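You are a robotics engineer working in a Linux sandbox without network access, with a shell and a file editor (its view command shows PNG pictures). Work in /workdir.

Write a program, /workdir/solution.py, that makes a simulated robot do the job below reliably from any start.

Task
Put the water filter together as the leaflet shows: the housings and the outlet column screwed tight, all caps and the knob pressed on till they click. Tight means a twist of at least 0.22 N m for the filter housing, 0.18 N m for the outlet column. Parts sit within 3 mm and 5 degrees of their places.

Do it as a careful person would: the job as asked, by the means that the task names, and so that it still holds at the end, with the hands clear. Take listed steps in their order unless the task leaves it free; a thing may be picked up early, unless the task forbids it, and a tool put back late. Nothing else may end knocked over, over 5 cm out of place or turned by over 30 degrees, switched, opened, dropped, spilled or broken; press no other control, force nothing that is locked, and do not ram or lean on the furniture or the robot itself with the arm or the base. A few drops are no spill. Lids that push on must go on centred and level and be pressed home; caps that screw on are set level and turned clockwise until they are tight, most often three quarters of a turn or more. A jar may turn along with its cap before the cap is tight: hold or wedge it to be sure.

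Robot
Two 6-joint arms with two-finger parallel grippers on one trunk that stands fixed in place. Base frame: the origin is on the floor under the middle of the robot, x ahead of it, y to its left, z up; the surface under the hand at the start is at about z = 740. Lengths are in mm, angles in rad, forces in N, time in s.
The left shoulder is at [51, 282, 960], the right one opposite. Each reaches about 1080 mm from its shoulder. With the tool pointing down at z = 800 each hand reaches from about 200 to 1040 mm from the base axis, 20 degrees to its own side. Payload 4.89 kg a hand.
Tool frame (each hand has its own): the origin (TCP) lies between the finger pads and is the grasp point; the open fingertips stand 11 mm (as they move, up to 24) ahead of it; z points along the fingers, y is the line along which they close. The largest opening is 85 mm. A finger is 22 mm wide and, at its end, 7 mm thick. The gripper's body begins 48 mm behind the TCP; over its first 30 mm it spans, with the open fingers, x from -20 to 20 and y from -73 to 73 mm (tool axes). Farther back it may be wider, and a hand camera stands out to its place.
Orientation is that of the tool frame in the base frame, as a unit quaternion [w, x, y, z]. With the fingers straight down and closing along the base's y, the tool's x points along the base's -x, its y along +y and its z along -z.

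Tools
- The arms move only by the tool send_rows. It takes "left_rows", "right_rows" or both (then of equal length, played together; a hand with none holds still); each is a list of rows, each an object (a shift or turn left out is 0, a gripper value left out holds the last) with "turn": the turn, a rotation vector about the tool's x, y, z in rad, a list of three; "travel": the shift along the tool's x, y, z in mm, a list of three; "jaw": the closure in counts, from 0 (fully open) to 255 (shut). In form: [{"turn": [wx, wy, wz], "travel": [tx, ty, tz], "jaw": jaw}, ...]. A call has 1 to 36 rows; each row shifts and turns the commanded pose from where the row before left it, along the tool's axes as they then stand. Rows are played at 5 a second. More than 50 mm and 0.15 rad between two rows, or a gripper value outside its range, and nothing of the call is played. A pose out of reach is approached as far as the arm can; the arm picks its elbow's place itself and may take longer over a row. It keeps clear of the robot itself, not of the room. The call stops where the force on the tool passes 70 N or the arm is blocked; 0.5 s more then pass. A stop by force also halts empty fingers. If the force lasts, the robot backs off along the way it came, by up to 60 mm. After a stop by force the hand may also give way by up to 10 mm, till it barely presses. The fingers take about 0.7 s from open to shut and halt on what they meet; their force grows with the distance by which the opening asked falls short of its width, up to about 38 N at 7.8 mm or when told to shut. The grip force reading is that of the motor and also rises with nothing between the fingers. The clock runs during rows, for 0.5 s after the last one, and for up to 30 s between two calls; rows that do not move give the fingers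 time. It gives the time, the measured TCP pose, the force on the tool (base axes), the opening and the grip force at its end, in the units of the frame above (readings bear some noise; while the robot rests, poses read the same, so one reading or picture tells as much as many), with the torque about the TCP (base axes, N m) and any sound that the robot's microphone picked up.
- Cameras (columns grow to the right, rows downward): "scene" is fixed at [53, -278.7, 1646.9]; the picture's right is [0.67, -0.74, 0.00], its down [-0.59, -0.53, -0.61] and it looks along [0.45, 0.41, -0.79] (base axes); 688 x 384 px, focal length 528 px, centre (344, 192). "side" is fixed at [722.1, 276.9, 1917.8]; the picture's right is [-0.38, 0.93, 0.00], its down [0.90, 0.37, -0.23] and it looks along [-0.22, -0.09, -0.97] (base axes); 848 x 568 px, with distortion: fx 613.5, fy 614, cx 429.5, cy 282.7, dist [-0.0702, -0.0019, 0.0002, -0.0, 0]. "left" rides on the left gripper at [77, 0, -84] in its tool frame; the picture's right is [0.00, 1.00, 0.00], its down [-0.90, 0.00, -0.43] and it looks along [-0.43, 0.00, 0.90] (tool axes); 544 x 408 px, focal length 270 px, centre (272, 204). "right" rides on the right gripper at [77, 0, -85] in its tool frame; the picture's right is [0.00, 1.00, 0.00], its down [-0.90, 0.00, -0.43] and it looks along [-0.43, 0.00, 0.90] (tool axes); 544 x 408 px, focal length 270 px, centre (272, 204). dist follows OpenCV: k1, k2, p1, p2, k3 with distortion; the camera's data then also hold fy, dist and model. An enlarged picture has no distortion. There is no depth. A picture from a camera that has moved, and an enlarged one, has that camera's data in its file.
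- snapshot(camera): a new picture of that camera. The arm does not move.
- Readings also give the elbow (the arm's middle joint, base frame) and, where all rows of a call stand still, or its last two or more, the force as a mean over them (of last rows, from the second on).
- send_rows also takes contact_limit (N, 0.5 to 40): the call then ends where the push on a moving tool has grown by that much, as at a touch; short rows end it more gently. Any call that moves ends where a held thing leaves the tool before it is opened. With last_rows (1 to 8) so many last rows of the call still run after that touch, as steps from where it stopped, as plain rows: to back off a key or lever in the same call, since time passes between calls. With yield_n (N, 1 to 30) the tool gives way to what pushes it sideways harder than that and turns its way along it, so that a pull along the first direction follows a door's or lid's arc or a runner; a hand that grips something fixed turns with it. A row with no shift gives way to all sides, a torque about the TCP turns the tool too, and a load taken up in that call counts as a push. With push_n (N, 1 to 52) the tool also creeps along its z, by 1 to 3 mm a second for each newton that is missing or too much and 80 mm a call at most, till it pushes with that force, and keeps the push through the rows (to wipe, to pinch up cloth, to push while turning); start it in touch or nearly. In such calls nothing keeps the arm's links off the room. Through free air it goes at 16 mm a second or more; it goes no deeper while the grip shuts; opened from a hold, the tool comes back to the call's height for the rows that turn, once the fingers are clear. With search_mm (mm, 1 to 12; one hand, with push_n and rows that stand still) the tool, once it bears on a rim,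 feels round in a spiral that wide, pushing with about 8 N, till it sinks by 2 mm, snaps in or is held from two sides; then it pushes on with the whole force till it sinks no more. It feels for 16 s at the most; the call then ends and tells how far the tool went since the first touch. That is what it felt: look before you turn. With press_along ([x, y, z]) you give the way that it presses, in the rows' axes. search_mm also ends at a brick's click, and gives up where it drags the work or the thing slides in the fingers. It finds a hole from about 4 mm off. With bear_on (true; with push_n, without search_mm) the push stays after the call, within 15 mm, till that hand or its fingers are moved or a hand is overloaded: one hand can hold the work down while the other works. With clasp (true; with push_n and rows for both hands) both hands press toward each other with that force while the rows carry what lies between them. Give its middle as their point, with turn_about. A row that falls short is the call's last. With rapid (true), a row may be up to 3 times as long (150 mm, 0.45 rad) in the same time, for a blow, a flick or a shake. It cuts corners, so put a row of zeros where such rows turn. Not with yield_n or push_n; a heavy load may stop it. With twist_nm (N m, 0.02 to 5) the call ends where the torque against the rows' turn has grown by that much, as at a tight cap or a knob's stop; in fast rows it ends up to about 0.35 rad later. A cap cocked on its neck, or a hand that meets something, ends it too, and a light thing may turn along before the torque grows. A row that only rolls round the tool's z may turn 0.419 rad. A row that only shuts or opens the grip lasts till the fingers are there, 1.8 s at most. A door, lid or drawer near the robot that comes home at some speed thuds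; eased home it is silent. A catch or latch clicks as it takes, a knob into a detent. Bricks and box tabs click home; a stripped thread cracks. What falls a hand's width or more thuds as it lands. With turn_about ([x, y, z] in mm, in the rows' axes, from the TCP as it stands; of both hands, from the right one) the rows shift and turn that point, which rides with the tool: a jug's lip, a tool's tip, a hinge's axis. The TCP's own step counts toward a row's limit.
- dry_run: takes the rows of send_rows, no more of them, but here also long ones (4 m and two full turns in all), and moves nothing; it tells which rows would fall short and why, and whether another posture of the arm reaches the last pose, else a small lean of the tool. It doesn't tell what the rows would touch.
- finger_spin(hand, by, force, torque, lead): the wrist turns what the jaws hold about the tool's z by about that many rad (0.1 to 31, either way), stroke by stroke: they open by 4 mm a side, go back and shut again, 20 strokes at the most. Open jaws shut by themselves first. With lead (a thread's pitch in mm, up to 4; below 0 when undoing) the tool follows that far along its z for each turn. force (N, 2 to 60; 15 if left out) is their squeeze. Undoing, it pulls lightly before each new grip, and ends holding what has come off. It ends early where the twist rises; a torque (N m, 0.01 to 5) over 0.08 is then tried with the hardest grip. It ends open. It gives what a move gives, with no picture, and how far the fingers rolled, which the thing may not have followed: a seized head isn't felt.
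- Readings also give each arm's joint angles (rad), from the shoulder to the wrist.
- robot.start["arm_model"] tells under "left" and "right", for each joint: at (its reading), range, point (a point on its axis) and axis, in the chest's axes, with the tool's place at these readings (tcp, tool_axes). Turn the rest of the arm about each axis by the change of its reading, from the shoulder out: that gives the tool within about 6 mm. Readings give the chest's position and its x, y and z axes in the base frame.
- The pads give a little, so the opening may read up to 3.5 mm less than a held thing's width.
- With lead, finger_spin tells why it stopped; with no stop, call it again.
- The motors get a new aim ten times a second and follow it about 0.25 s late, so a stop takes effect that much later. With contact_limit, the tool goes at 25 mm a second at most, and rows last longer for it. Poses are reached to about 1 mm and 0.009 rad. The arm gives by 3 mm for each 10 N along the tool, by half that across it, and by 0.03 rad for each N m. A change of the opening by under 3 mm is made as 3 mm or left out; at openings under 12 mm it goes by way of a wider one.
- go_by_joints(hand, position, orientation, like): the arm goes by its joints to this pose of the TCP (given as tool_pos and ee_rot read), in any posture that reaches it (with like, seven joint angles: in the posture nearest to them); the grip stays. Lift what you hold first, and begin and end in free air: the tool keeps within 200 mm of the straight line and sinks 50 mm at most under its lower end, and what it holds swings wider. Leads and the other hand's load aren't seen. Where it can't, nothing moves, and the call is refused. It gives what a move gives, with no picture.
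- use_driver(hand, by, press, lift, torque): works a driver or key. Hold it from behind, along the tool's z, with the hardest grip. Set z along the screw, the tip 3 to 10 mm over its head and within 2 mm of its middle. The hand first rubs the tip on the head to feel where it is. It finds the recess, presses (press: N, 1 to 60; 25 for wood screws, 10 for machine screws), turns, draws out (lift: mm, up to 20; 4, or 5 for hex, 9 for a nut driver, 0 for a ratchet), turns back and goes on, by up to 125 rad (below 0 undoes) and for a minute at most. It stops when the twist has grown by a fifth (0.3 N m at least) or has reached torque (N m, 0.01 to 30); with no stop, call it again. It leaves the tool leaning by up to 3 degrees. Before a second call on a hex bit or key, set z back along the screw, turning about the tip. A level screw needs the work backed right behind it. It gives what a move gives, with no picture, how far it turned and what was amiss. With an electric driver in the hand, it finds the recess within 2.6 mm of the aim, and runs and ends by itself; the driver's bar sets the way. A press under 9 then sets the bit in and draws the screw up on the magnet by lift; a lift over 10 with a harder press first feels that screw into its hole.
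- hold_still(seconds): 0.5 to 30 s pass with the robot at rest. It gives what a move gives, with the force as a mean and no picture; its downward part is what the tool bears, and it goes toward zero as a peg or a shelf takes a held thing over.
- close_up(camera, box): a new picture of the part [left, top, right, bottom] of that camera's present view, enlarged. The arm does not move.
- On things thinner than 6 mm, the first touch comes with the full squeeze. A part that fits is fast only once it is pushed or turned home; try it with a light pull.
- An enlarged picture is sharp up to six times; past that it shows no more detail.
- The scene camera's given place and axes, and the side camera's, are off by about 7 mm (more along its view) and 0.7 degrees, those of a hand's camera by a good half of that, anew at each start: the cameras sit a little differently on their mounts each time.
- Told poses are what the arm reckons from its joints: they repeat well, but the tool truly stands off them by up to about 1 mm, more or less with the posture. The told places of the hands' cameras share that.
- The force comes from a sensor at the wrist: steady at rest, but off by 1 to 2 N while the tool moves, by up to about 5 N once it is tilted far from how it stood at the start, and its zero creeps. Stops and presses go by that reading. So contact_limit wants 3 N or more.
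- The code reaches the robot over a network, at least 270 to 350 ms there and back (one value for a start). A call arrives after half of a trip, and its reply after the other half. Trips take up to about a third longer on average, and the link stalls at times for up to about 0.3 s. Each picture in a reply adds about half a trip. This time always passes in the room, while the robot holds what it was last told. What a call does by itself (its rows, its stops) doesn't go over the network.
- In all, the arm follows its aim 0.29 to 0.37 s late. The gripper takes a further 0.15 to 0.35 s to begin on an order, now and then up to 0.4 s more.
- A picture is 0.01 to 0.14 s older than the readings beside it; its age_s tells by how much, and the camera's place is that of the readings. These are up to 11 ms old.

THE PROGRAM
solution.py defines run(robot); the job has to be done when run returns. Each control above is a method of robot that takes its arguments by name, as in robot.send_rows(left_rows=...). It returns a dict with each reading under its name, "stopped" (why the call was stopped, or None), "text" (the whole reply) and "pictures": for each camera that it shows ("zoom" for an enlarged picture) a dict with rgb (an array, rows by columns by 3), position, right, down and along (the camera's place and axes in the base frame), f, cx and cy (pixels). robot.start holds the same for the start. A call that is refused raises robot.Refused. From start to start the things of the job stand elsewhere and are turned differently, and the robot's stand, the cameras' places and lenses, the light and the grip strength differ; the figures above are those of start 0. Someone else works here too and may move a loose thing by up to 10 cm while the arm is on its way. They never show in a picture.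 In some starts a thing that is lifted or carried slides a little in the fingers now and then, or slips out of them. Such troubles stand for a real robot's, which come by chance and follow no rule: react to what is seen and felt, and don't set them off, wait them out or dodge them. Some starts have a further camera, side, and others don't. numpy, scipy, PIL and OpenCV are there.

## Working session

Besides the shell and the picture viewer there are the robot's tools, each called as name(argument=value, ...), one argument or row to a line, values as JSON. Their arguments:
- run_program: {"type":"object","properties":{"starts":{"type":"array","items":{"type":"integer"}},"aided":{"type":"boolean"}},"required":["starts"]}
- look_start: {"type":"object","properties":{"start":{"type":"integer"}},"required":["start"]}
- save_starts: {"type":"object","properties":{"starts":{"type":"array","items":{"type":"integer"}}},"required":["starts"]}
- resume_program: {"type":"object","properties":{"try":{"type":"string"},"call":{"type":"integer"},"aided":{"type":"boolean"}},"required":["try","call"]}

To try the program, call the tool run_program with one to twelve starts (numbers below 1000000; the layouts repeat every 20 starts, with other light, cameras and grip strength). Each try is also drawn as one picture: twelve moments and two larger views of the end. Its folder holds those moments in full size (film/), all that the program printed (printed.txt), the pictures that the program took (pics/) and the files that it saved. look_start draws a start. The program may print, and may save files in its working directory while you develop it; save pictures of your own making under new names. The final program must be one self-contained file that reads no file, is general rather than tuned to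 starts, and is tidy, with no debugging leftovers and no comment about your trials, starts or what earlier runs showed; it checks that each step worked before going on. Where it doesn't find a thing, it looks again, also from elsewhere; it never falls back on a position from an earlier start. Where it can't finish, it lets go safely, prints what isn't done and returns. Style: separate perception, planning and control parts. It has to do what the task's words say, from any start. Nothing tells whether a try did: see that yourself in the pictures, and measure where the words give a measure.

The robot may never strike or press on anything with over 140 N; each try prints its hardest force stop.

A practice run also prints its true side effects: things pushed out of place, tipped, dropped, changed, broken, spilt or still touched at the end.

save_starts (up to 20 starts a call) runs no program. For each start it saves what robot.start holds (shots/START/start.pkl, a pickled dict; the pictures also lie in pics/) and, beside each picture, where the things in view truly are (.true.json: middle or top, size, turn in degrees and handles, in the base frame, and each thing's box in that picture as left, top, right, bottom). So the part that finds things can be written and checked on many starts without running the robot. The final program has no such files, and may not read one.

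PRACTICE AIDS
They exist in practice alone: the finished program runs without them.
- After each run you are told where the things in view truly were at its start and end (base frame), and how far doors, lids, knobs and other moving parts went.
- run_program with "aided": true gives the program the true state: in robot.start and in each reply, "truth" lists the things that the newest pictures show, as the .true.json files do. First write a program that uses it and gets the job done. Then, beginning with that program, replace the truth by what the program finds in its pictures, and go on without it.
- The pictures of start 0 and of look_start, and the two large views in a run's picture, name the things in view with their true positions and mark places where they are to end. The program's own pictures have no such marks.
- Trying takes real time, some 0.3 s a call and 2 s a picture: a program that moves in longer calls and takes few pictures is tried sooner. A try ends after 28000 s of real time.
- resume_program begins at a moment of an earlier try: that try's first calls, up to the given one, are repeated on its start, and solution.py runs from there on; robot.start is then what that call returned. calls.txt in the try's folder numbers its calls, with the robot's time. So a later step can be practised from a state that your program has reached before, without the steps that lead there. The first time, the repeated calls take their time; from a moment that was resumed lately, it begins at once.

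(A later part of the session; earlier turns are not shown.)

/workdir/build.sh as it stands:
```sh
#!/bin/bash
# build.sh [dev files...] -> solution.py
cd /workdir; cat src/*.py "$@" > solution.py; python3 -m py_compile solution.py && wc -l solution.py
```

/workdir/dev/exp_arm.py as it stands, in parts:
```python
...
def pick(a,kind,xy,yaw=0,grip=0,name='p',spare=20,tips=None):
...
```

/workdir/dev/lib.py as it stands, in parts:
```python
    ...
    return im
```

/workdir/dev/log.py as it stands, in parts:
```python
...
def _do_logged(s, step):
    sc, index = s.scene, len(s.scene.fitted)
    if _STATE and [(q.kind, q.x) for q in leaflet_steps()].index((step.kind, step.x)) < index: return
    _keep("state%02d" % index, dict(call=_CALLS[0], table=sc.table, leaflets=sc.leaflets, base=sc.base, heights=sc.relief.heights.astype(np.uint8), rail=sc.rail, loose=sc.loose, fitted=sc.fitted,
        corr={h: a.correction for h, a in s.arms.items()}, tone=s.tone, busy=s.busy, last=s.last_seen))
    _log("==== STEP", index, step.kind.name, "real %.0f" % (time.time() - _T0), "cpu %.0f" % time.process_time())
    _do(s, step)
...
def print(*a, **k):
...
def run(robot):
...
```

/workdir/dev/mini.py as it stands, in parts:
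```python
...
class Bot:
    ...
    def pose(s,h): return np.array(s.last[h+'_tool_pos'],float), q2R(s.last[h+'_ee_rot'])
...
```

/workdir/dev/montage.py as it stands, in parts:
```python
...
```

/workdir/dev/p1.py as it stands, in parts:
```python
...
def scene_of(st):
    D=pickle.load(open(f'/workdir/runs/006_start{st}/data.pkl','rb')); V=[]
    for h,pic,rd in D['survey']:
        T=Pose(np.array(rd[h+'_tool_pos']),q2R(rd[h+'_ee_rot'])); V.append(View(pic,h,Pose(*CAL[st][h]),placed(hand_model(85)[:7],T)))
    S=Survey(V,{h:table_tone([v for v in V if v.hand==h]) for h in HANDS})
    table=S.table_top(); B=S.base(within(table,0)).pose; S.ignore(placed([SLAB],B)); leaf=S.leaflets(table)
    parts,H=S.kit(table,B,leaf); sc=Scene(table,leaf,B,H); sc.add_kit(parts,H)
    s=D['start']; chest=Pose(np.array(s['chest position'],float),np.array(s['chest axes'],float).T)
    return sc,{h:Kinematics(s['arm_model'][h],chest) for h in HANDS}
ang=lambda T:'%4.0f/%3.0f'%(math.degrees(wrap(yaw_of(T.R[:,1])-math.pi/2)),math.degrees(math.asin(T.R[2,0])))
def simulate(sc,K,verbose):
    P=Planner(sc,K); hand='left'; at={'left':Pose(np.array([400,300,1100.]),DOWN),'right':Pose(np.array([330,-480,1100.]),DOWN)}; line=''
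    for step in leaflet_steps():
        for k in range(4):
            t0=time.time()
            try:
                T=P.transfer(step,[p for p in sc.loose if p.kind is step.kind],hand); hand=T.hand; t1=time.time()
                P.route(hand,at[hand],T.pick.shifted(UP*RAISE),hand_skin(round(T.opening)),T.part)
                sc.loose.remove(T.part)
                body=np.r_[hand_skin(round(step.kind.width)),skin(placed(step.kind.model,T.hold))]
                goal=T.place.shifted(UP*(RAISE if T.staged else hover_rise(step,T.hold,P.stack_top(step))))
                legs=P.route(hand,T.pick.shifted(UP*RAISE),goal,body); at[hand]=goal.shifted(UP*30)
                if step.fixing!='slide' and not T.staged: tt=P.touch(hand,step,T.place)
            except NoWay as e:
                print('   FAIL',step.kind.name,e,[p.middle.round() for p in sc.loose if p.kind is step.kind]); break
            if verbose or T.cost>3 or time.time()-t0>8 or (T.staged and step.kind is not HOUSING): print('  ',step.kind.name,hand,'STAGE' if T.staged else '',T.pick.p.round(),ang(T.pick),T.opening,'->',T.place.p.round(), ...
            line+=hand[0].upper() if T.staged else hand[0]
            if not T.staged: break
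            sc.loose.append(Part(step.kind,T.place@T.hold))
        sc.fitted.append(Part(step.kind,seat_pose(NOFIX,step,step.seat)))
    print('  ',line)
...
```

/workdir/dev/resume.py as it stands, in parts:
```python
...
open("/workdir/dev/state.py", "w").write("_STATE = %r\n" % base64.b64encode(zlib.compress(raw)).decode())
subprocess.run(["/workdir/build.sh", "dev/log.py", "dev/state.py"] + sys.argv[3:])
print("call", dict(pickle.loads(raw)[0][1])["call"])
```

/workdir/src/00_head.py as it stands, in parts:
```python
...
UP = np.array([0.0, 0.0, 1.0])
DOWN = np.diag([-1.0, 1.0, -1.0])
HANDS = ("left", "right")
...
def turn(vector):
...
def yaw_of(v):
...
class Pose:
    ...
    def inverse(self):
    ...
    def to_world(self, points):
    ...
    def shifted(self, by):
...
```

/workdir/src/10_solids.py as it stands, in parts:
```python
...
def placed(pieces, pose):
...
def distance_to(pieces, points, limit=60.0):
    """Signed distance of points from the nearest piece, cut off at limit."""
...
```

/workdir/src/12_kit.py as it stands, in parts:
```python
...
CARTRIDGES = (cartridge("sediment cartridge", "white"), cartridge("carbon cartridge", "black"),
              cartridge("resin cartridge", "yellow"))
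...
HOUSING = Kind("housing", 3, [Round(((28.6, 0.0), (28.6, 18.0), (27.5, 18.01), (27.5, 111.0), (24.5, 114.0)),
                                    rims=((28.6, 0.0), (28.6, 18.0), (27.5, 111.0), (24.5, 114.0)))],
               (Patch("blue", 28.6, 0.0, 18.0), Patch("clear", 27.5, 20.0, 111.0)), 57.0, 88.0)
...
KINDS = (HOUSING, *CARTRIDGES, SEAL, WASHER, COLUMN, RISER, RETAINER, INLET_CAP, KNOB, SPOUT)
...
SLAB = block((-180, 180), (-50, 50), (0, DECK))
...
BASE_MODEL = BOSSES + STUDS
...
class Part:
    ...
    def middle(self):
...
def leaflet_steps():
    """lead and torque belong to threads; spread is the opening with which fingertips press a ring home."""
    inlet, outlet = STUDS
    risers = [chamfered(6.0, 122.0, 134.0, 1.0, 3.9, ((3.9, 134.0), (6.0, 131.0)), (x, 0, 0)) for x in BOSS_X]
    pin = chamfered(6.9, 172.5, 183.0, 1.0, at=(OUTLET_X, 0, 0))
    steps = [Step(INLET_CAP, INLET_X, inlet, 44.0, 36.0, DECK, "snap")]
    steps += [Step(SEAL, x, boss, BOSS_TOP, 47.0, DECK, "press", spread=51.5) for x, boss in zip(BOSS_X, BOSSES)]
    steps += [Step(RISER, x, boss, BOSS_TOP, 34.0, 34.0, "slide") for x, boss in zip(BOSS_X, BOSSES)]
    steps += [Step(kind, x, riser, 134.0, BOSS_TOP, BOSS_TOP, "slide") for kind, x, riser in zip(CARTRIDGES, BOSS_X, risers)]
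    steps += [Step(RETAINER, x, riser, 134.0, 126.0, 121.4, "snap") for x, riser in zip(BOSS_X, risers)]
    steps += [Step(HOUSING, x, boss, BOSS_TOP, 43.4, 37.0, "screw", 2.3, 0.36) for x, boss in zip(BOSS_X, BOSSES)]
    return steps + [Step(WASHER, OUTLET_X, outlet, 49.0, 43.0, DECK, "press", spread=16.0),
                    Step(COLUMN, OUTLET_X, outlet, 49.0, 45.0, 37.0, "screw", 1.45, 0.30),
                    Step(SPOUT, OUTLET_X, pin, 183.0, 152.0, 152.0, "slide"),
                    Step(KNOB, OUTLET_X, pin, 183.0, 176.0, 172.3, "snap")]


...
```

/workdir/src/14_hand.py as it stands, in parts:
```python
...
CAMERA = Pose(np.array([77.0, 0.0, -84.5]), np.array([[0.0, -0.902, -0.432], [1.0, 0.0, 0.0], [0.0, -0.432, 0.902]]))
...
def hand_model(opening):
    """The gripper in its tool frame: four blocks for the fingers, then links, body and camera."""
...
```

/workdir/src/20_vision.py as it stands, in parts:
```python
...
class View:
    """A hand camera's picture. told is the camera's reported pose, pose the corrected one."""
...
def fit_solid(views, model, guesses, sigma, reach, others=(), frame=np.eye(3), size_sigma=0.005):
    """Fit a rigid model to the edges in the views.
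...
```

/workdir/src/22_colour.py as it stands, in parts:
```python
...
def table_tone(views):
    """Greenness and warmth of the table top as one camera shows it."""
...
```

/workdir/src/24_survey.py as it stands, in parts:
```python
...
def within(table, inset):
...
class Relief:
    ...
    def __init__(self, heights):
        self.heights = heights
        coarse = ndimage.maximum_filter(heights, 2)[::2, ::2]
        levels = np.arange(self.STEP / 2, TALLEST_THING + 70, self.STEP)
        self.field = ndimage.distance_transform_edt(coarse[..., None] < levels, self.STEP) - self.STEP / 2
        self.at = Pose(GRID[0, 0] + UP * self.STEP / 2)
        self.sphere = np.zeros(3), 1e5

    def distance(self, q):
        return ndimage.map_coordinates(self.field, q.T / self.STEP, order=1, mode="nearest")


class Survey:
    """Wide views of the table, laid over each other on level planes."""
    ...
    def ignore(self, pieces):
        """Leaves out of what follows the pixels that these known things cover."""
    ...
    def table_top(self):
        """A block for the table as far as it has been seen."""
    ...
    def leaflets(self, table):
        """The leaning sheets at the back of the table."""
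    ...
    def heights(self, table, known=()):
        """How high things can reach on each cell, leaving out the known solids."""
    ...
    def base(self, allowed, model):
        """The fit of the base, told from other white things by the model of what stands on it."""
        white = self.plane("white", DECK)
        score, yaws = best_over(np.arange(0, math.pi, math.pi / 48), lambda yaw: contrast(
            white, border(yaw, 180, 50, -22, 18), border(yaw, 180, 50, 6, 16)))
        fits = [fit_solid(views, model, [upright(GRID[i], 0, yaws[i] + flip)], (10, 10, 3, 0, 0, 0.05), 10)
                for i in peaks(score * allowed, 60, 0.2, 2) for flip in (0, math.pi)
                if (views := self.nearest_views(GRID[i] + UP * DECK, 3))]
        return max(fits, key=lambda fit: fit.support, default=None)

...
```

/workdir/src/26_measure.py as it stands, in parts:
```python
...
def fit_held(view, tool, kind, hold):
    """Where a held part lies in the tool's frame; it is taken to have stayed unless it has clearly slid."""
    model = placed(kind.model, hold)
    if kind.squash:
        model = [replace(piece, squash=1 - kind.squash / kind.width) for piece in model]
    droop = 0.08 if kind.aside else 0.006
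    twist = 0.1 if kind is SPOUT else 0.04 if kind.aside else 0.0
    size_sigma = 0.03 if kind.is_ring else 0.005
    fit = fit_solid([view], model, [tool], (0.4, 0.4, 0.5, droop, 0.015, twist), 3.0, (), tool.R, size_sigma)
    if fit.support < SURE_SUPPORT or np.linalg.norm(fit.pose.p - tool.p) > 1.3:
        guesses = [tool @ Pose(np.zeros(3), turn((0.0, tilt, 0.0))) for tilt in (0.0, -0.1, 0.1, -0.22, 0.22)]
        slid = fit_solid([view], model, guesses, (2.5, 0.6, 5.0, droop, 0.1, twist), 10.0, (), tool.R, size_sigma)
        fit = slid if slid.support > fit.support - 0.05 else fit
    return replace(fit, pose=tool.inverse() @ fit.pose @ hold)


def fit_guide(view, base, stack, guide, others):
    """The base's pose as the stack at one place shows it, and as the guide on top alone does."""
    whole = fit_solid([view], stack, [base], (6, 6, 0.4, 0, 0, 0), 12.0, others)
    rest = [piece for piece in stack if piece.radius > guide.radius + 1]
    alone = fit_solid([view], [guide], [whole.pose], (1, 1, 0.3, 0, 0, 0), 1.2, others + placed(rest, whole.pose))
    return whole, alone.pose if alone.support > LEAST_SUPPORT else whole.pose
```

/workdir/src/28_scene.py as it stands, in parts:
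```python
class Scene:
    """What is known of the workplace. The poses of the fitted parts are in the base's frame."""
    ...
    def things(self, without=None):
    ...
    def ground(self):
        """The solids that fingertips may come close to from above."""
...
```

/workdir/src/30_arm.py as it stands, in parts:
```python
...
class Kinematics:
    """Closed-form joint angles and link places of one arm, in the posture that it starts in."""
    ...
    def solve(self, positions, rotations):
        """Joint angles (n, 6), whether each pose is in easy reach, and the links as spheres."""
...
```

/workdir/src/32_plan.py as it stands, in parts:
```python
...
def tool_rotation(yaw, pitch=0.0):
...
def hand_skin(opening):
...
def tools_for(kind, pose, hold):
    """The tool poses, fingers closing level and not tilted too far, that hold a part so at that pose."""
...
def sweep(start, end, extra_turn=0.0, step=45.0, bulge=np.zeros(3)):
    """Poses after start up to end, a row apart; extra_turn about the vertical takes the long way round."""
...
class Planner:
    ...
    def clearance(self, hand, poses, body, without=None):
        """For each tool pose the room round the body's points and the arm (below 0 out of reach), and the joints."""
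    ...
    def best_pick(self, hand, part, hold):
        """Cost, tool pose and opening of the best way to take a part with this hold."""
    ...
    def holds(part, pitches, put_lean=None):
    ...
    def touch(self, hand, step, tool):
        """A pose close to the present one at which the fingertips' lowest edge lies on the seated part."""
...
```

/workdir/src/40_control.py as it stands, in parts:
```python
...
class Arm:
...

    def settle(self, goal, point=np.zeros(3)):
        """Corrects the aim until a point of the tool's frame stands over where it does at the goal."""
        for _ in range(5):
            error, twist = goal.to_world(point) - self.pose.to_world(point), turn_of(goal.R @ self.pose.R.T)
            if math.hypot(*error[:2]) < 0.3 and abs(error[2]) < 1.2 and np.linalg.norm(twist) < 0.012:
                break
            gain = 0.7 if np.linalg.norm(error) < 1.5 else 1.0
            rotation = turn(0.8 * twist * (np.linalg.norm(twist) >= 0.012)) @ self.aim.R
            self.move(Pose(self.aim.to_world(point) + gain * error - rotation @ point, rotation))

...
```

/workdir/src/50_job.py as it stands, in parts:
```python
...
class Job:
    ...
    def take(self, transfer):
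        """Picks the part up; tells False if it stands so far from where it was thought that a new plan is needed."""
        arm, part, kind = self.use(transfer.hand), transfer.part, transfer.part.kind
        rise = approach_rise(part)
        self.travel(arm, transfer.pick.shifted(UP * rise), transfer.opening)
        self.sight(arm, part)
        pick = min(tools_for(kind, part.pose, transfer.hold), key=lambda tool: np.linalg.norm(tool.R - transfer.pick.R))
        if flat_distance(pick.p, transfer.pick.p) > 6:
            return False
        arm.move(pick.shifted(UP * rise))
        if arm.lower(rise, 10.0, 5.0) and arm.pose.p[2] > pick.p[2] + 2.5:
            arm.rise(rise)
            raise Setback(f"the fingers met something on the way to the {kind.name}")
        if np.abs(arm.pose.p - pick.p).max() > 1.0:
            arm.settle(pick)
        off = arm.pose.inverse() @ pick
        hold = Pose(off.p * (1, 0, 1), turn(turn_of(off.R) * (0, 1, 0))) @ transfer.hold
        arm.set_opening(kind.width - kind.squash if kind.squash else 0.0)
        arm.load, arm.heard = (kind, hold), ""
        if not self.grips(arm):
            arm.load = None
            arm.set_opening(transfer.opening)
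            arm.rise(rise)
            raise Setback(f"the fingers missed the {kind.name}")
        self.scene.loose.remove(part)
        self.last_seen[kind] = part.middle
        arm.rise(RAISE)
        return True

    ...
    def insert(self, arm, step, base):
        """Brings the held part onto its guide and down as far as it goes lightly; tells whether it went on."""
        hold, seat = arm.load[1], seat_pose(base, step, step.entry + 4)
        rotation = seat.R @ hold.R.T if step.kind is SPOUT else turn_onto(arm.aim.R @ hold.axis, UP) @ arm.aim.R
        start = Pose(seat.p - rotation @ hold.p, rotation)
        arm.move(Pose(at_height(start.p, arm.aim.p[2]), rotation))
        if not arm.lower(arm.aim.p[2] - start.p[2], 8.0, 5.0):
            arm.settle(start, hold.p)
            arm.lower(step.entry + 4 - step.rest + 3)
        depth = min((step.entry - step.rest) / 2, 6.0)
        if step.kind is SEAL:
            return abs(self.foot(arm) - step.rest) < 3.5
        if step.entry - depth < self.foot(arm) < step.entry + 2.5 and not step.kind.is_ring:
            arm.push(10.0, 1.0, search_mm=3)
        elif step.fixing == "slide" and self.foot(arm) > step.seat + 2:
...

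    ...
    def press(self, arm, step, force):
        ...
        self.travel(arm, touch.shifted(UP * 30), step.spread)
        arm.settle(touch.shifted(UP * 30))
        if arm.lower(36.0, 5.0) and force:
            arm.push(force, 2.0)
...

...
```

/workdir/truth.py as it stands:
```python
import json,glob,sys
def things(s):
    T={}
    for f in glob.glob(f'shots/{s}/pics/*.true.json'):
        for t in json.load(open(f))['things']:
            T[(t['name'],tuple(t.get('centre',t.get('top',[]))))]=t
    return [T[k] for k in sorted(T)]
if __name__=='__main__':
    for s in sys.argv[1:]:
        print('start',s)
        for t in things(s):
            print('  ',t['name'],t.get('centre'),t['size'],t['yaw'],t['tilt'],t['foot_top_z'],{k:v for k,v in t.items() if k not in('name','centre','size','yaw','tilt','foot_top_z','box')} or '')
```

View /workdir/pics/m.png

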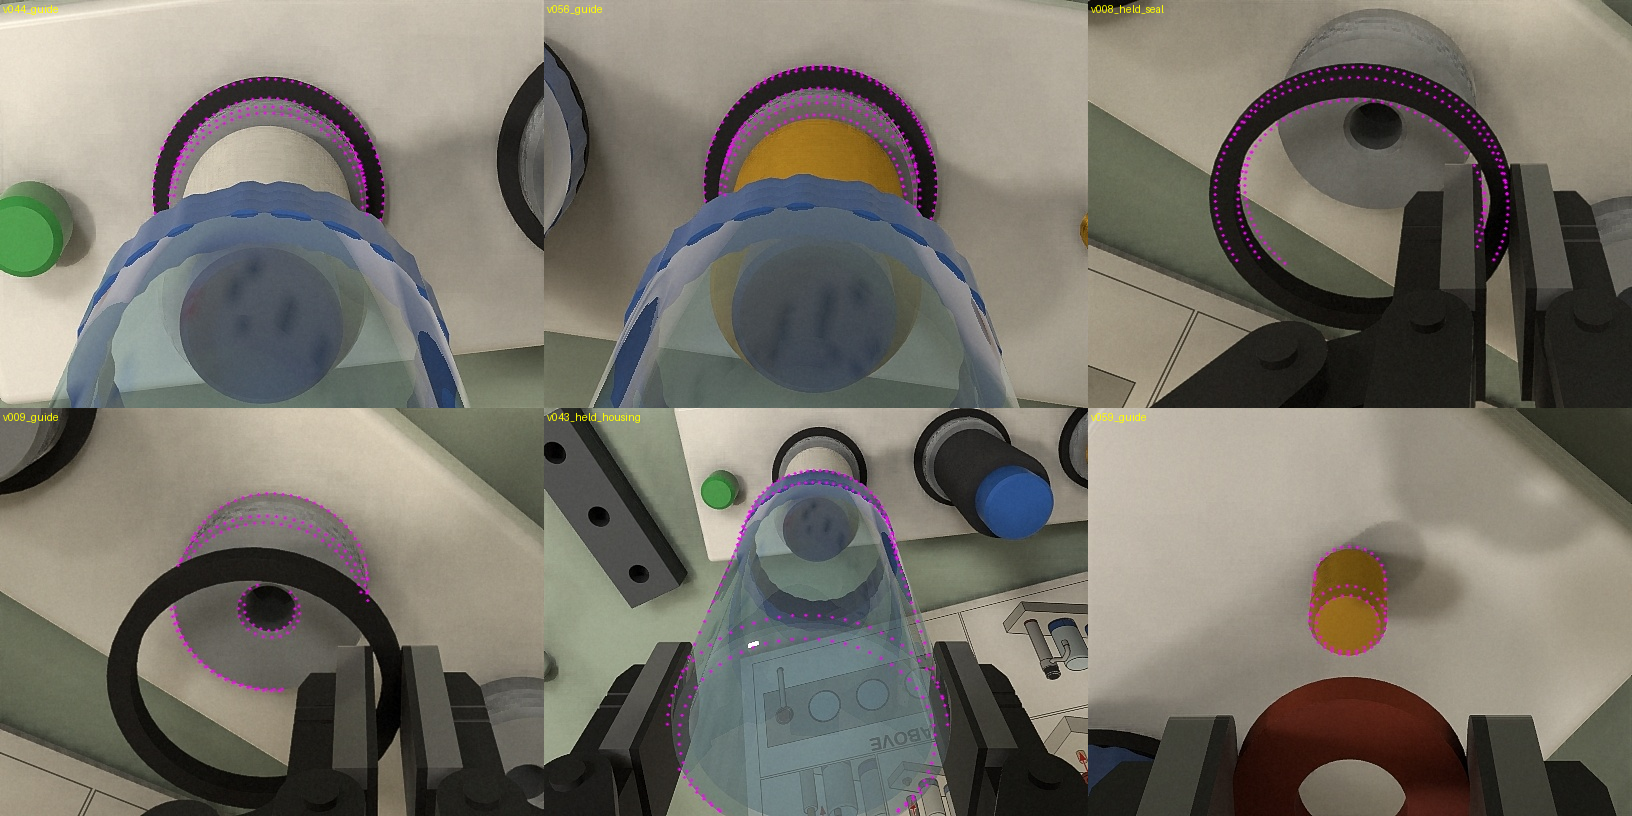

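```bash
cd /workdir && cat > dev/res.py <<'EOF'
import re,sys,numpy as np,glob
rows=[]
for f in sys.argv[1:]:
    prev=None
    for l in open(f):
        m=re.match(r"c(\d+) t\S+ real \d+ send_rows (\w+) (\d+) (\{.*?\}) aim \[(.*?)\] at \[(.*?)\] F.* (\{.*\})$",l.strip())
        if not m: prev=None; continue
        aim=np.array(m[5].split(),float); at=np.array(m[6].split(','),float); sh=np.array([51,282*(1 if m[2]=='left' else -1)])
        r=(at[:2]-sh)/np.linalg.norm(at[:2]-sh); t=np.array([-r[1],r[0]]); e=at-aim
        if prev is not None and m[7]=='{}' and np.linalg.norm(e)<2.5:
            d=aim-prev[0]; rows.append((m[2],'contact' in m[4],np.linalg.norm(d[:2]),d[2],e[:2]@r,e[:2]@t,e[2],prev[1]@r,prev[1]@t,d[:2]@r,d[:2]@t))
        prev=(aim,e[:2]) if m[7]=='{}' else None
A=np.array([r[1:] for r in rows],float); np.set_printoptions(precision=2,suppress=True)
for name,sel in (('down',(A[:,1]<0.01)&(A[:,2]<-5)),('up',(A[:,1]<0.01)&(A[:,2]>5)),('small',(A[:,1]>0.01)&(A[:,1]<3)&(abs(A[:,2])<3)),('travel',A[:,1]>20)):
    B=A[sel]; print(name,len(B),'err r,t,z mean',B[:,3:6].mean(0),'sd',B[:,3:6].std(0),'corr with prev r,t',np.corrcoef(B[:,3],B[:,6])[0,1].round(2),np.corrcoef(B[:,4],B[:,7])[0,1].round(2))
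B=A[(A[:,1]<0.01)&(A[:,2]<-5)]
for b in B[::3]: print(b[[2,3,4,5,6,7]])
EOF
python3 dev/res.py runs/023_start[023]/all.txt
cat > dev/load.py <<'EOF'
exec(open('/workdir/dev/lib.py').read())
def unplain(x):
    if isinstance(x, list): return [unplain(y) for y in x]
    if isinstance(x, tuple) and x and isinstance(x[0], str):
        if x[0] == "Kind": return next(k for k in KINDS if k.name == x[1])
        if x[0] == "dict": return {unplain(k): unplain(v) for k, v in x[1]}
        if x[0] == "View": return View(x[1], x[2], unplain(x[3]), unplain(x[4]))
        if x[0] in ("Pose", "Round", "Block", "Part"): return globals()[x[0]](**{k: unplain(v) for k, v in x[1].items()})
    return x
def load(run, name): return unplain(pickle.load(open(f"/workdir/runs/{run}/{name}.pkl", "rb")))
def kinematics_of(st):
    s=pickle.load(open(f'/workdir/shots/{st%20}/start.pkl','rb')); chest=Pose(np.array(s['chest position'],float),np.array(s['chest axes'],float).T)
    return {h:Kinematics(s['arm_model'][h],chest) for h in HANDS}
def state_of(run,i):
    d=load(run,'state%02d'%i)[0]; sc=Scene(d["table"], d["leaflets"], d["base"], d["heights"].astype(np.float32)); sc.rail,sc.loose,sc.fitted=d["rail"],d["loose"],d["fitted"]
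    return sc,Planner(sc,kinematics_of(int(run.split('start')[1]))),d
EOF
cat > /tmp/a.py <<'EOF'
exec(open('/workdir/dev/load.py').read())
V=load('023_start4','overview')[0]
S=Survey(V,{h:table_tone([v for v in V if v.hand==h]) for h in HANDS}); table=S.table_top(); B=S.base(within(table,0),BASE_MODEL).pose; S.ignore(placed([SLAB],B)); leaf=S.leaflets(table)
sc=Scene(table,leaf,B,S.heights(table,leaf+placed([SLAB],B))); P=Planner(sc,kinematics_of(4))
print(table.at.p,table.half,sc.left_wall,B.p)
tool=V[-1].pose@CAMERA.inverse(); print(tool.p)
goal=Pose(np.array([330,min(520,sc.left_wall-230),1100.]),DOWN)
print(P.clearance('left',[tool]+sweep(tool,goal),hand_skin(85))[0])
for l in leaf: print(l.at.p,l.half)
EOF
python3 /tmp/a.py; tail -3 runs/023_start4/all.txt
```

```text
down 121 err r,t,z mean [-0.09  0.06  0.06] sd [0.66 0.55 0.67] corr with prev r,t 0.76 0.71
up 82 err r,t,z mean [-0.21  0.14 -0.05] sd [0.52 0.46 0.55] corr with prev r,t 0.79 0.84
small 380 err r,t,z mean [-0.15  0.08 -0.07] sd [0.74 0.58 0.61] corr with prev r,t 0.73 0.59
travel 134 err r,t,z mean [-0.25  0.06  0.  ] sd [0.64 0.56 0.6 ] corr with prev r,t 0.36 0.29
[-100.     -0.63   -0.22   -0.3    -0.19   -0.3 ]
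[-28.59   0.58  -0.09   1.73   0.51   0.12]
[-48.     0.02   0.61   0.21   0.16   0.89]
[-25.7   -0.11   0.3   -0.4   -0.54   0.82]
[-44.23  -0.18   0.12   0.73  -0.07   0.41]
[-48.    -0.14   0.62  -0.68   0.08   0.62]
[-81.15  -1.1    0.54  -0.34  -1.     0.53]
[-48.    -0.74   0.75   0.63  -1.19   0.78]
[-42.33   0.08  -0.37   0.22   0.2    0.22]
[-48.     0.32  -0.24   0.41   0.24   0.05]
[-48.     1.08  -0.16  -0.21   0.32   0.04]
[-48.    -0.06   0.09  -0.17  -0.12  -0.22]
[-106.87    0.07   -1.9    -0.33    0.19   -1.21]
[-48.     0.06  -0.02   0.52  -0.12   0.07]
[-38.     1.13  -0.5    1.63   0.94  -0.43]
[-48.     0.2    0.02  -0.07  -0.56  -0.02]
[-38.52  -0.68  -0.01  -0.54  -0.43  -0.34]
[-100.      0.33    0.13    0.5     0.06   -0.05]
[-15.     0.    -0.17   0.97   0.05  -0.08]
[-48.    -1.26   0.44  -0.33  -0.44   0.09]
[-48.    -0.2   -0.19   0.12  -0.28   0.02]
[-43.43   0.61   0.02  -0.27   0.44   0.16]
[-48.     0.47  -0.22   0.07   0.81  -0.33]
[-81.09   0.08  -0.41  -1.29   0.71  -0.36]
[-48.     0.42  -0.49  -0.57   0.93  -0.92]
[-41.96  -0.3   -0.3   -0.61  -0.56  -0.19]
[-42.8    1.43  -0.57  -0.05   0.75  -0.33]
[-42.62  -0.07   0.14  -0.4    0.25   0.98]
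[-38.    -0.52  -0.44  -0.32  -0.53  -0.76]
[-48.    -0.9    0.3   -0.36  -1.03   0.63]
[-107.12    0.7    -0.1    -0.4    -0.45    0.74]
[-48.     0.02  -0.27   0.1   -0.46  -0.15]
[-106.94   -0.8    -0.33   -2.02    0.25    0.18]
[-13.    -0.37  -0.32   0.3   -0.76   0.19]
[-73.     0.13  -0.8   -1.32   0.27  -0.84]
[-49.11  -1.23   0.31   0.7   -1.11   1.01]
[-14.     0.14  -0.03   1.13   0.04  -0.13]
[-48.     0.97  -0.24   0.06   0.87   0.19]
[-48.     0.47  -0.07  -0.2    0.06  -0.07]
[-38.    -0.58  -0.2    0.08  -0.66   0.33]
[-29.35  -0.31   1.3    0.58  -0.31   1.2 ]
[491.84  64.9  710.  ] [305.51 685.16  30.  ] 750.0655532696462 [488.49 198.   736.55]
[ 598.93  479.62 1099.39]
[ 4.64 18.09 17.5  18.05 17.87 14.17  6.78  0.34]
[721.03 255.52 841.58] [ 86.25 212.51 165.  ]
[ 748.35 -445.85  841.58] [ 86.25 172.49 165.  ]
c11 t15.4 real 20 send_rows left 5 {} aim [ 380.  200. 1100.] at [379.7, 199.8, 1099.1] F [0.4, -0.7, -0.3] T [0.11, 0.06, -0.01] open 85.2 0.1 {}
c13 t18.4 real 24 send_rows left 7 {} aim [ 380.  480. 1100.] at [379.3, 479.6, 1100.0] F [0.3, -1.3, -0.5] T [0.2, 0.04, -0.01] open 85.2 0.0 {}
c15 t20.8 real 27 send_rows left 5 {} aim [ 600.  480. 1100.] at [599.8, 479.4, 1100.4] F [-0.1, -0.5, 0.3] T [0.06, -0.01, -0.01] open 85.2 0.2 {}
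```

```bash
cd /workdir && cat > /tmp/a.py <<'EOF'
exec(open('/workdir/dev/load.py').read())
K=kinematics_of(4)['left']
for x,y,roll,pitch in ((600,480,.2,.12),(380,480,.2,.12),(600,450,.2,.12),(380,450,.2,.12),(330,520,0,0),(330,480,0,0),(330,440,0,0),(330,480,.2,0),(330,480,.4,0),(280,480,.3,0)):
    T=Pose(np.array([x,y,1100.]),turn((roll,0,0))@tool_rotation(0,pitch)); j,e,s,r=K.solve(T.p[None],T.R[None]); m=s[0,:,1]+r; print(x,y,roll,e,'max y %.0f'%m.max(),m.argmax()//7, 'hand', T.to_world(hand_skin(85))[:,1].max().round())
V=load('023_start4','overview')[0]
S=Survey(V,{h:table_tone([v for v in V if v.hand==h]) for h in HANDS}); table=S.table_top(); print(table.at.p,table.half,math.degrees(yaw_of(table.at.R[:,0])))
for st in range(10):
    D=pickle.load(open(f'/workdir/runs/006_start{st}/data.pkl','rb')); V=[]
    for h,pic,rd in D['survey']:
        w,x,y,z=rd[h+'_ee_rot']; T=Pose(np.array(rd[h+'_tool_pos']),Rotation.from_quat([x,y,z,w]).as_matrix()); V.append(View(pic,h,NOFIX,placed(hand_model(85)[:7],T)))
    t=Survey(V,{h:table_tone([v for v in V if v.hand==h]) for h in HANDS}).table_top()
    inner=[v for v in V if v.hand=='left' and v.pose.p[1]<300]; t2=Survey(inner,{'left':table_tone(inner)}).table_top()
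    print(st,'front %.0f back %.0f left %.0f'%(t.at.p[0]-t.half[0],t.at.p[0]+t.half[0],t.at.p[1]+t.half[1]),'inner left %.0f'%(t2.at.p[1]+t2.half[1]),'yaw %.1f'%math.degrees(yaw_of(t.at.R[:,0])))
EOF
python3 /tmp/a.py
```

```text
600 480 0.2 [ True] max y 604 2 hand 550.0
380 480 0.2 [ True] max y 579 2 hand 550.0
600 450 0.2 [ True] max y 582 2 hand 520.0
380 450 0.2 [ True] max y 563 2 hand 520.0
330 520 0 [ True] max y 596 2 hand 596.0
330 480 0 [ True] max y 577 2 hand 556.0
330 440 0 [ True] max y 560 2 hand 516.0
330 480 0.2 [ True] max y 558 2 hand 550.0
330 480 0.4 [ True] max y 540 2 hand 541.0
280 480 0.3 [ True] max y 528 2 hand 546.0
[491.84  64.9  710.  ] [305.51 685.16  30.  ] 0.15943739334870277
0 front 333 back 957 left 755 inner left 751 yaw -0.1
1 front 287 back 895 left 747 inner left 740 yaw 0.1
2 front 332 back 945 left 694 inner left 690 yaw 0.4
3 front 288 back 904 left 696 inner left 693 yaw -0.2
4 front 186 back 799 left 749 inner left 746 yaw 0.2
5 front 287 back 905 left 604 inner left 600 yaw 0.3
6 front 289 back 903 left 748 inner left 745 yaw -0.2
7 front 185 back 802 left 746 inner left 738 yaw -0.4
8 front 241 back 854 left 656 inner left 652 yaw 0.1
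9 front 330 back 945 left 795 inner left 745 yaw 0.1
```

```bash
cd /workdir && python3 - <<'EOF'
p='src/24_survey.py'; s=open(p).read()
s=s.replace('''        return ndimage.map_coordinates(self.field, q.T / self.STEP, order=1, mode="nearest")''','''        above = np.maximum(q[:, 2] - self.STEP * (self.field.shape[2] - 1), 0)
        return above + ndimage.map_coordinates(self.field, q.T / self.STEP, order=1, mode="nearest")''')
s=s.replace("self.field = ndimage.distance_transform_edt(coarse[..., None] < levels, self.STEP) - self.STEP / 2","self.field = np.float32(ndimage.distance_transform_edt(coarse[..., None] < levels, self.STEP) - self.STEP / 2)")
s=s.replace("(10, 10, 3, 0, 0, 0.05), 10)","(10, 10, 0, 0, 0, 0.05), 10)")
open(p,'w').write(s)
p='src/26_measure.py'; s=open(p).read()
s=s.replace("size_sigma = 0.03 if kind.is_ring else 0.005","size_sigma = 0.03 if kind.squash else 0.005")
s=s.replace('''    rest = [piece for piece in stack if piece.radius > guide.radius + 1]
    alone = fit_solid([view], [guide], [whole.pose], (1, 1, 0.3, 0, 0, 0), 1.2, others + placed(rest, whole.pose))
''','''    if any(guide is piece for piece in BASE_MODEL):
        return whole, whole.pose
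    wider = placed([piece for piece in stack if piece.radius > guide.radius + 1], whole.pose)
    alone = fit_solid([view], [guide], [whole.pose], (1, 1, 0.3, 0, 0, 0), 1.2, others + wider)
''')
open(p,'w').write(s)
p='src/12_kit.py'; s=open(p).read()
s=s.replace('"press", spread=16.0)','"press", spread=19.5)')
open(p,'w').write(s)
p='src/40_control.py'; s=open(p).read()
s=s.replace('''    def settle(self, goal, point=np.zeros(3)):''','''    def settle(self, goal, within, point=np.zeros(3)):''')
s=s.replace("if math.hypot(*error[:2]) < 0.3 and abs(error[2]) < 1.2 and np.linalg.norm(twist) < 0.012:","if math.hypot(*error[:2]) < within and abs(error[2]) < 1.5 and np.linalg.norm(twist) < 0.015:")
open(p,'w').write(s)
p='src/50_job.py'; s=open(p).read()
s=s.replace('''        if np.abs(arm.pose.p - pick.p).max() > 1.0:
            arm.settle(pick)
''','''        arm.settle(pick, 0.7 if kind.holder else 1.3)
''')
s=s.replace("arm.settle(start, hold.p)","arm.settle(start, 0.35, hold.p)")
s=s.replace("arm.settle(touch.shifted(UP * 30))","arm.settle(touch.shifted(UP * 30), 0.6 if step.spread else 2.0)")
open(p,'w').write(s)
p='dev/log.py'; s=open(p).read()
s=s.replace('"cpu %.0f" % time.process_time())','"cpu %.0f" % time.process_time(), "rss %d" % (__import__("resource").getrusage(0).ru_maxrss // 1024))')
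open(p,'w').write(s)
EOF
sed -i 's/S.base(within(table,0))/S.base(within(table,0),BASE_MODEL)/' dev/p1.py dev/s1.py; sed -i 's/T.pick.shifted(UP\*RAISE),hand_skin/T.pick.shifted(UP*approach_rise(T.part)),hand_skin/' dev/p1.py
python3 /tmp/a.py >/dev/null; (OMP_NUM_THREADS=1 /usr/bin/time -f %MKB python3 dev/p1.py 0 1 2 3 4 > /tmp/p1a.txt 2>&1 &  OMP_NUM_THREADS=1 python3 dev/p1.py 5 6 7 8 9 > /tmp/p1b.txt 2>&1; wait); cat /tmp/p1a.txt /tmp/p1b.txt
```

```text
bash: line 146: /usr/bin/time: No such file or directory
start 5 
   housing left STAGE [509. 501. 774.]  -71/ 20 77.0 -> [500. 360. 774.] -180/ 20 cost 3.5 z 847 t 3.0 4.0 
   FAIL housing no grasp reaches the housing [array([615., 438., 769.])]
   lllllllllllllLlLLllllr
   t=39
start 6 
   lllllllllllllLlLlLLlllll
   t=30
start 7 
   lllrllllrllllLlLLlLLlllrr
   t=36
start 8 
   lllllllllllllLlLlLlllrr
   t=31
start 9 
   lllllllllllllLlLlLLlllll
   t=28
```

```bash
cd /workdir && ./build.sh dev/log.py && (OMP_NUM_THREADS=1 python3 dev/p1.py 0 1 2 > /tmp/p1a.txt 2>&1 &  OMP_NUM_THREADS=1 python3 dev/p1.py 3 4 > /tmp/p1b.txt 2>&1; wait); cat /tmp/p1a.txt /tmp/p1b.txt; OMP_NUM_THREADS=1 python3 dev/p1.py 5 | grep -i "housing"; free -m; nproc; python3 truth.py 5 | grep -i "housing\|base"
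```

```text
2061 solution.py
start 0 
   lllllllllllllLlLlLLlllrr
   t=36
start 1 
   retainer cap left  [ 424. -201.  767.]  -90/-20 49.0 -> [582. 129. 888.]  -15/-20 cost 3.6 z 934 t 2.2 0.2  -15/  0
   lllllllllllllLlLLlLLlllll
   t=44
start 2 
   inlet cap right  [786. -89. 767.]   90/-11 40.0 -> [588.  -7. 799.]   45/-11 cost 3.4 z 865 t 2.1 0.9   45/  0
   outlet column right STAGE [ 752. -169.  856.]   15/  0 46.5 -> [715. -95. 857.]   15/  0 cost 0.4 z 905 t 2.5 0.6 
   rrrrlllllllllLlLlLLllRlll
   t=46
start 3 
   lllllllllllllRlLLlLllrrr
   t=33
start 4 
   lllllllrlrrrrLlLLlLLlllll
   t=38
   housing left STAGE [493. 329. 774.]   10/ 35 77.0 -> [466. 324. 834.]   15/-55 cost 1.0 z 882 t 0.5 0.1 
   housing left  [470. 325. 848.]    0/  0 77.0 -> [525. 157. 885.]  -15/  0 cost 0.0 z 1008 t 0.3 0.6  -15/  0
   housing left STAGE [509. 501. 774.]  -71/ 20 77.0 -> [500. 360. 774.] -180/ 20 cost 3.5 z 847 t 3.6 4.8 
   housing left STAGE [507. 360. 773.]    0/ 35 77.0 -> [466. 358. 834.]   30/-55 cost 0.7 z 882 t 0.5 0.1 
   housing left  [470. 360. 848.]   15/  0 77.0 -> [518.  71. 885.]  -30/  0 cost 0.0 z 1021 t 0.3 0.9  -30/  0
   FAIL housing no grasp reaches the housing [array([615., 438., 769.])]
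               total        used        free      shared  buff/cache   available
Mem:            3984         306        3403          13         497        3678
Swap:              0           0           0
2
   filter base [517.0, 57.0, 764.0] [360.0, 100.0, 49.0] -95.0 0 [740.0, 789.0] 
   filter housing [459.0, 323.0, 769.0] [58.0, 58.0, 114.0] 10.0 90 [739.0, 798.0] 
   filter housing [520.0, 472.0, 769.0] [58.0, 58.0, 114.0] 110.0 90 [739.0, 798.0] 
   housing seal [376.0, 205.0, 758.0] [57.0, 57.0, 5.0] -89.0 0 [756.0, 761.0] 
   housing seal [377.0, 117.0, 758.0] [57.0, 57.0, 5.0] -89.0 0 [756.0, 761.0] 
   housing seal [378.0, 29.0, 758.0] [57.0, 57.0, 5.0] -89.0 0 [756.0, 761.0] 
```

View /workdir/shots/5/pics/000_left.png

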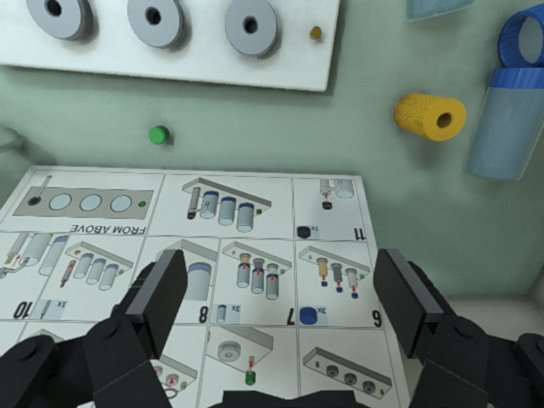

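```bash
cd /workdir && cat > /tmp/a.py <<'EOF'
import sys; sys.argv=sys.argv[:1]
exec(open('/workdir/dev/p1.py').read())
sc,K=scene_of(5); P=Planner(sc,K)
print([ (l.at.p,l.half) for l in sc.leaflets], sc.left_wall)
H=[p for p in sc.loose if p.kind is HOUSING]; print([(p.middle,p.pose.axis) for p in H])
part=[p for p in H if p.middle[0]>600][0]; sc.loose=[p for p in sc.loose if p is part or p.kind not in (HOUSING,*CARTRIDGES)]
for pitch in np.radians([25,35,45,55,70,80,90,100,110,125,135]):
  for sg in (1,-1):
    hold=P.holds(part,(sg*pitch,),0.0 if pitch<1 else math.pi/2)[0][1]
    for T in tools_for(HOUSING,part.pose,hold):
        j,e,s,r=K['left'].solve(T.p[None],T.R[None]); pts=T.to_world(hand_skin(77))
        print('%4.0f'%math.degrees(sg*pitch),ang(T),T.p.round(),e,'links',(distance_to(sc.things(part)+sc.ground(),s[0],200)-r).reshape(6,7).min(1).round(),'hand things %.0f ground %.0f'%(distance_to(sc.things(part),pts).min(),distance_to(sc.ground(),pts).min()), P.best_pick('left',part,hold)[0])
h=sc.relief.heights; cv2.imwrite('/workdir/pics/m.png',cv2.resize((h*1.5).astype(np.uint8),None,fx=2,fy=2))
EOF
python3 /tmp/a.py
```

```text
[(array([835.95,  74.06, 841.58]), array([ 86.25, 208.81, 165.  ])), (array([ 849.67, -512.5 ,  841.58]), array([ 86.25,  85.  , 165.  ]))] 601.8660449993185
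[(array([614.99, 438.25, 768.6 ]), array([ 1.  ,  0.01, -0.  ])), (array([456.96, 322.9 , 769.41]), array([ 0.98,  0.18, -0.  ])), (array([519.05, 473.13, 768.88]), array([-0.33,  0.95, -0.  ]))]
  35 -179/-55 [657. 439. 772.] [False] links [-13.   8. -27.   4.  24. 140.] hand things 60 ground -3 inf
 -35    1/ 55 [657. 439. 772.] [ True] links [-13.   8. -27.   4.  24. 140.] hand things 60 ground 15 inf
  45 -179/-45 [654. 439. 773.] [False] links [ 20.  37. -24.   8.  27. 140.] hand things 60 ground 15 inf
 -45    1/ 45 [654. 439. 773.] [ True] links [ 20.  37. -24.   8.  27. 140.] hand things 60 ground 15 inf
  55 -179/-35 [652. 439. 773.] [False] links [ 58.  72. -20.  11.  31. 140.] hand things 60 ground 16 inf
 -55    1/ 35 [652. 439. 773.] [ True] links [ 58.  72. -20.  11.  31. 140.] hand things 60 ground 16 inf
  70 -179/-20 [649. 439. 774.] [ True] links [121. 121. -15.  16.  36. 140.] hand things 60 ground 17 inf
 -70    1/ 20 [649. 439. 774.] [ True] links [121. 121. -15.  16.  36. 140.] hand things 60 ground 17 inf
  80 -179/-10 [647. 439. 774.] [ True] links [121. 121. -12.  19.  38. 140.] hand things 60 ground 19 inf
 -80    1/ 10 [647. 439. 774.] [ True] links [121. 121. -12.  19.  38. 140.] hand things 60 ground 19 inf
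  90 -179/ -0 [646. 439. 774.] [ True] links [121. 121.  -9.  22.  38. 140.] hand things 60 ground 20 inf
 -90    1/  0 [646. 439. 774.] [ True] links [121. 121.  -9.  22.  38. 140.] hand things 60 ground 20 inf
 100 -179/ 10 [645. 439. 774.] [ True] links [122. 122.  -6.  25.  36. 140.] hand things 60 ground 19 inf
-100    1/-10 [645. 439. 774.] [ True] links [122. 122.  -6.  25.  36. 140.] hand things 60 ground 19 inf
 110 -179/ 20 [645. 439. 774.] [ True] links [122. 122.  -4.  27.  30. 140.] hand things 60 ground 17 inf
-110    1/-20 [645. 439. 774.] [ True] links [122. 122.  -4.  27.  30. 140.] hand things 60 ground 17 inf
 125 -179/ 35 [578. 438. 773.] [ True] links [114. 122.   7.  37.   2. 140.] hand things 60 ground 16 inf
-125    1/-35 [578. 438. 773.] [ True] links [114. 122.   7.  37.   2. 140.] hand things 60 ground 16 inf
 135 -179/ 45 [576. 438. 773.] [ True] links [ 97.  78.   9.  16. -29. 118.] hand things 60 ground 15 inf
-135    1/-45 [576. 438. 773.] [ True] links [ 97.  78.   9.  16. -29. 118.] hand things 60 ground 15 inf
```

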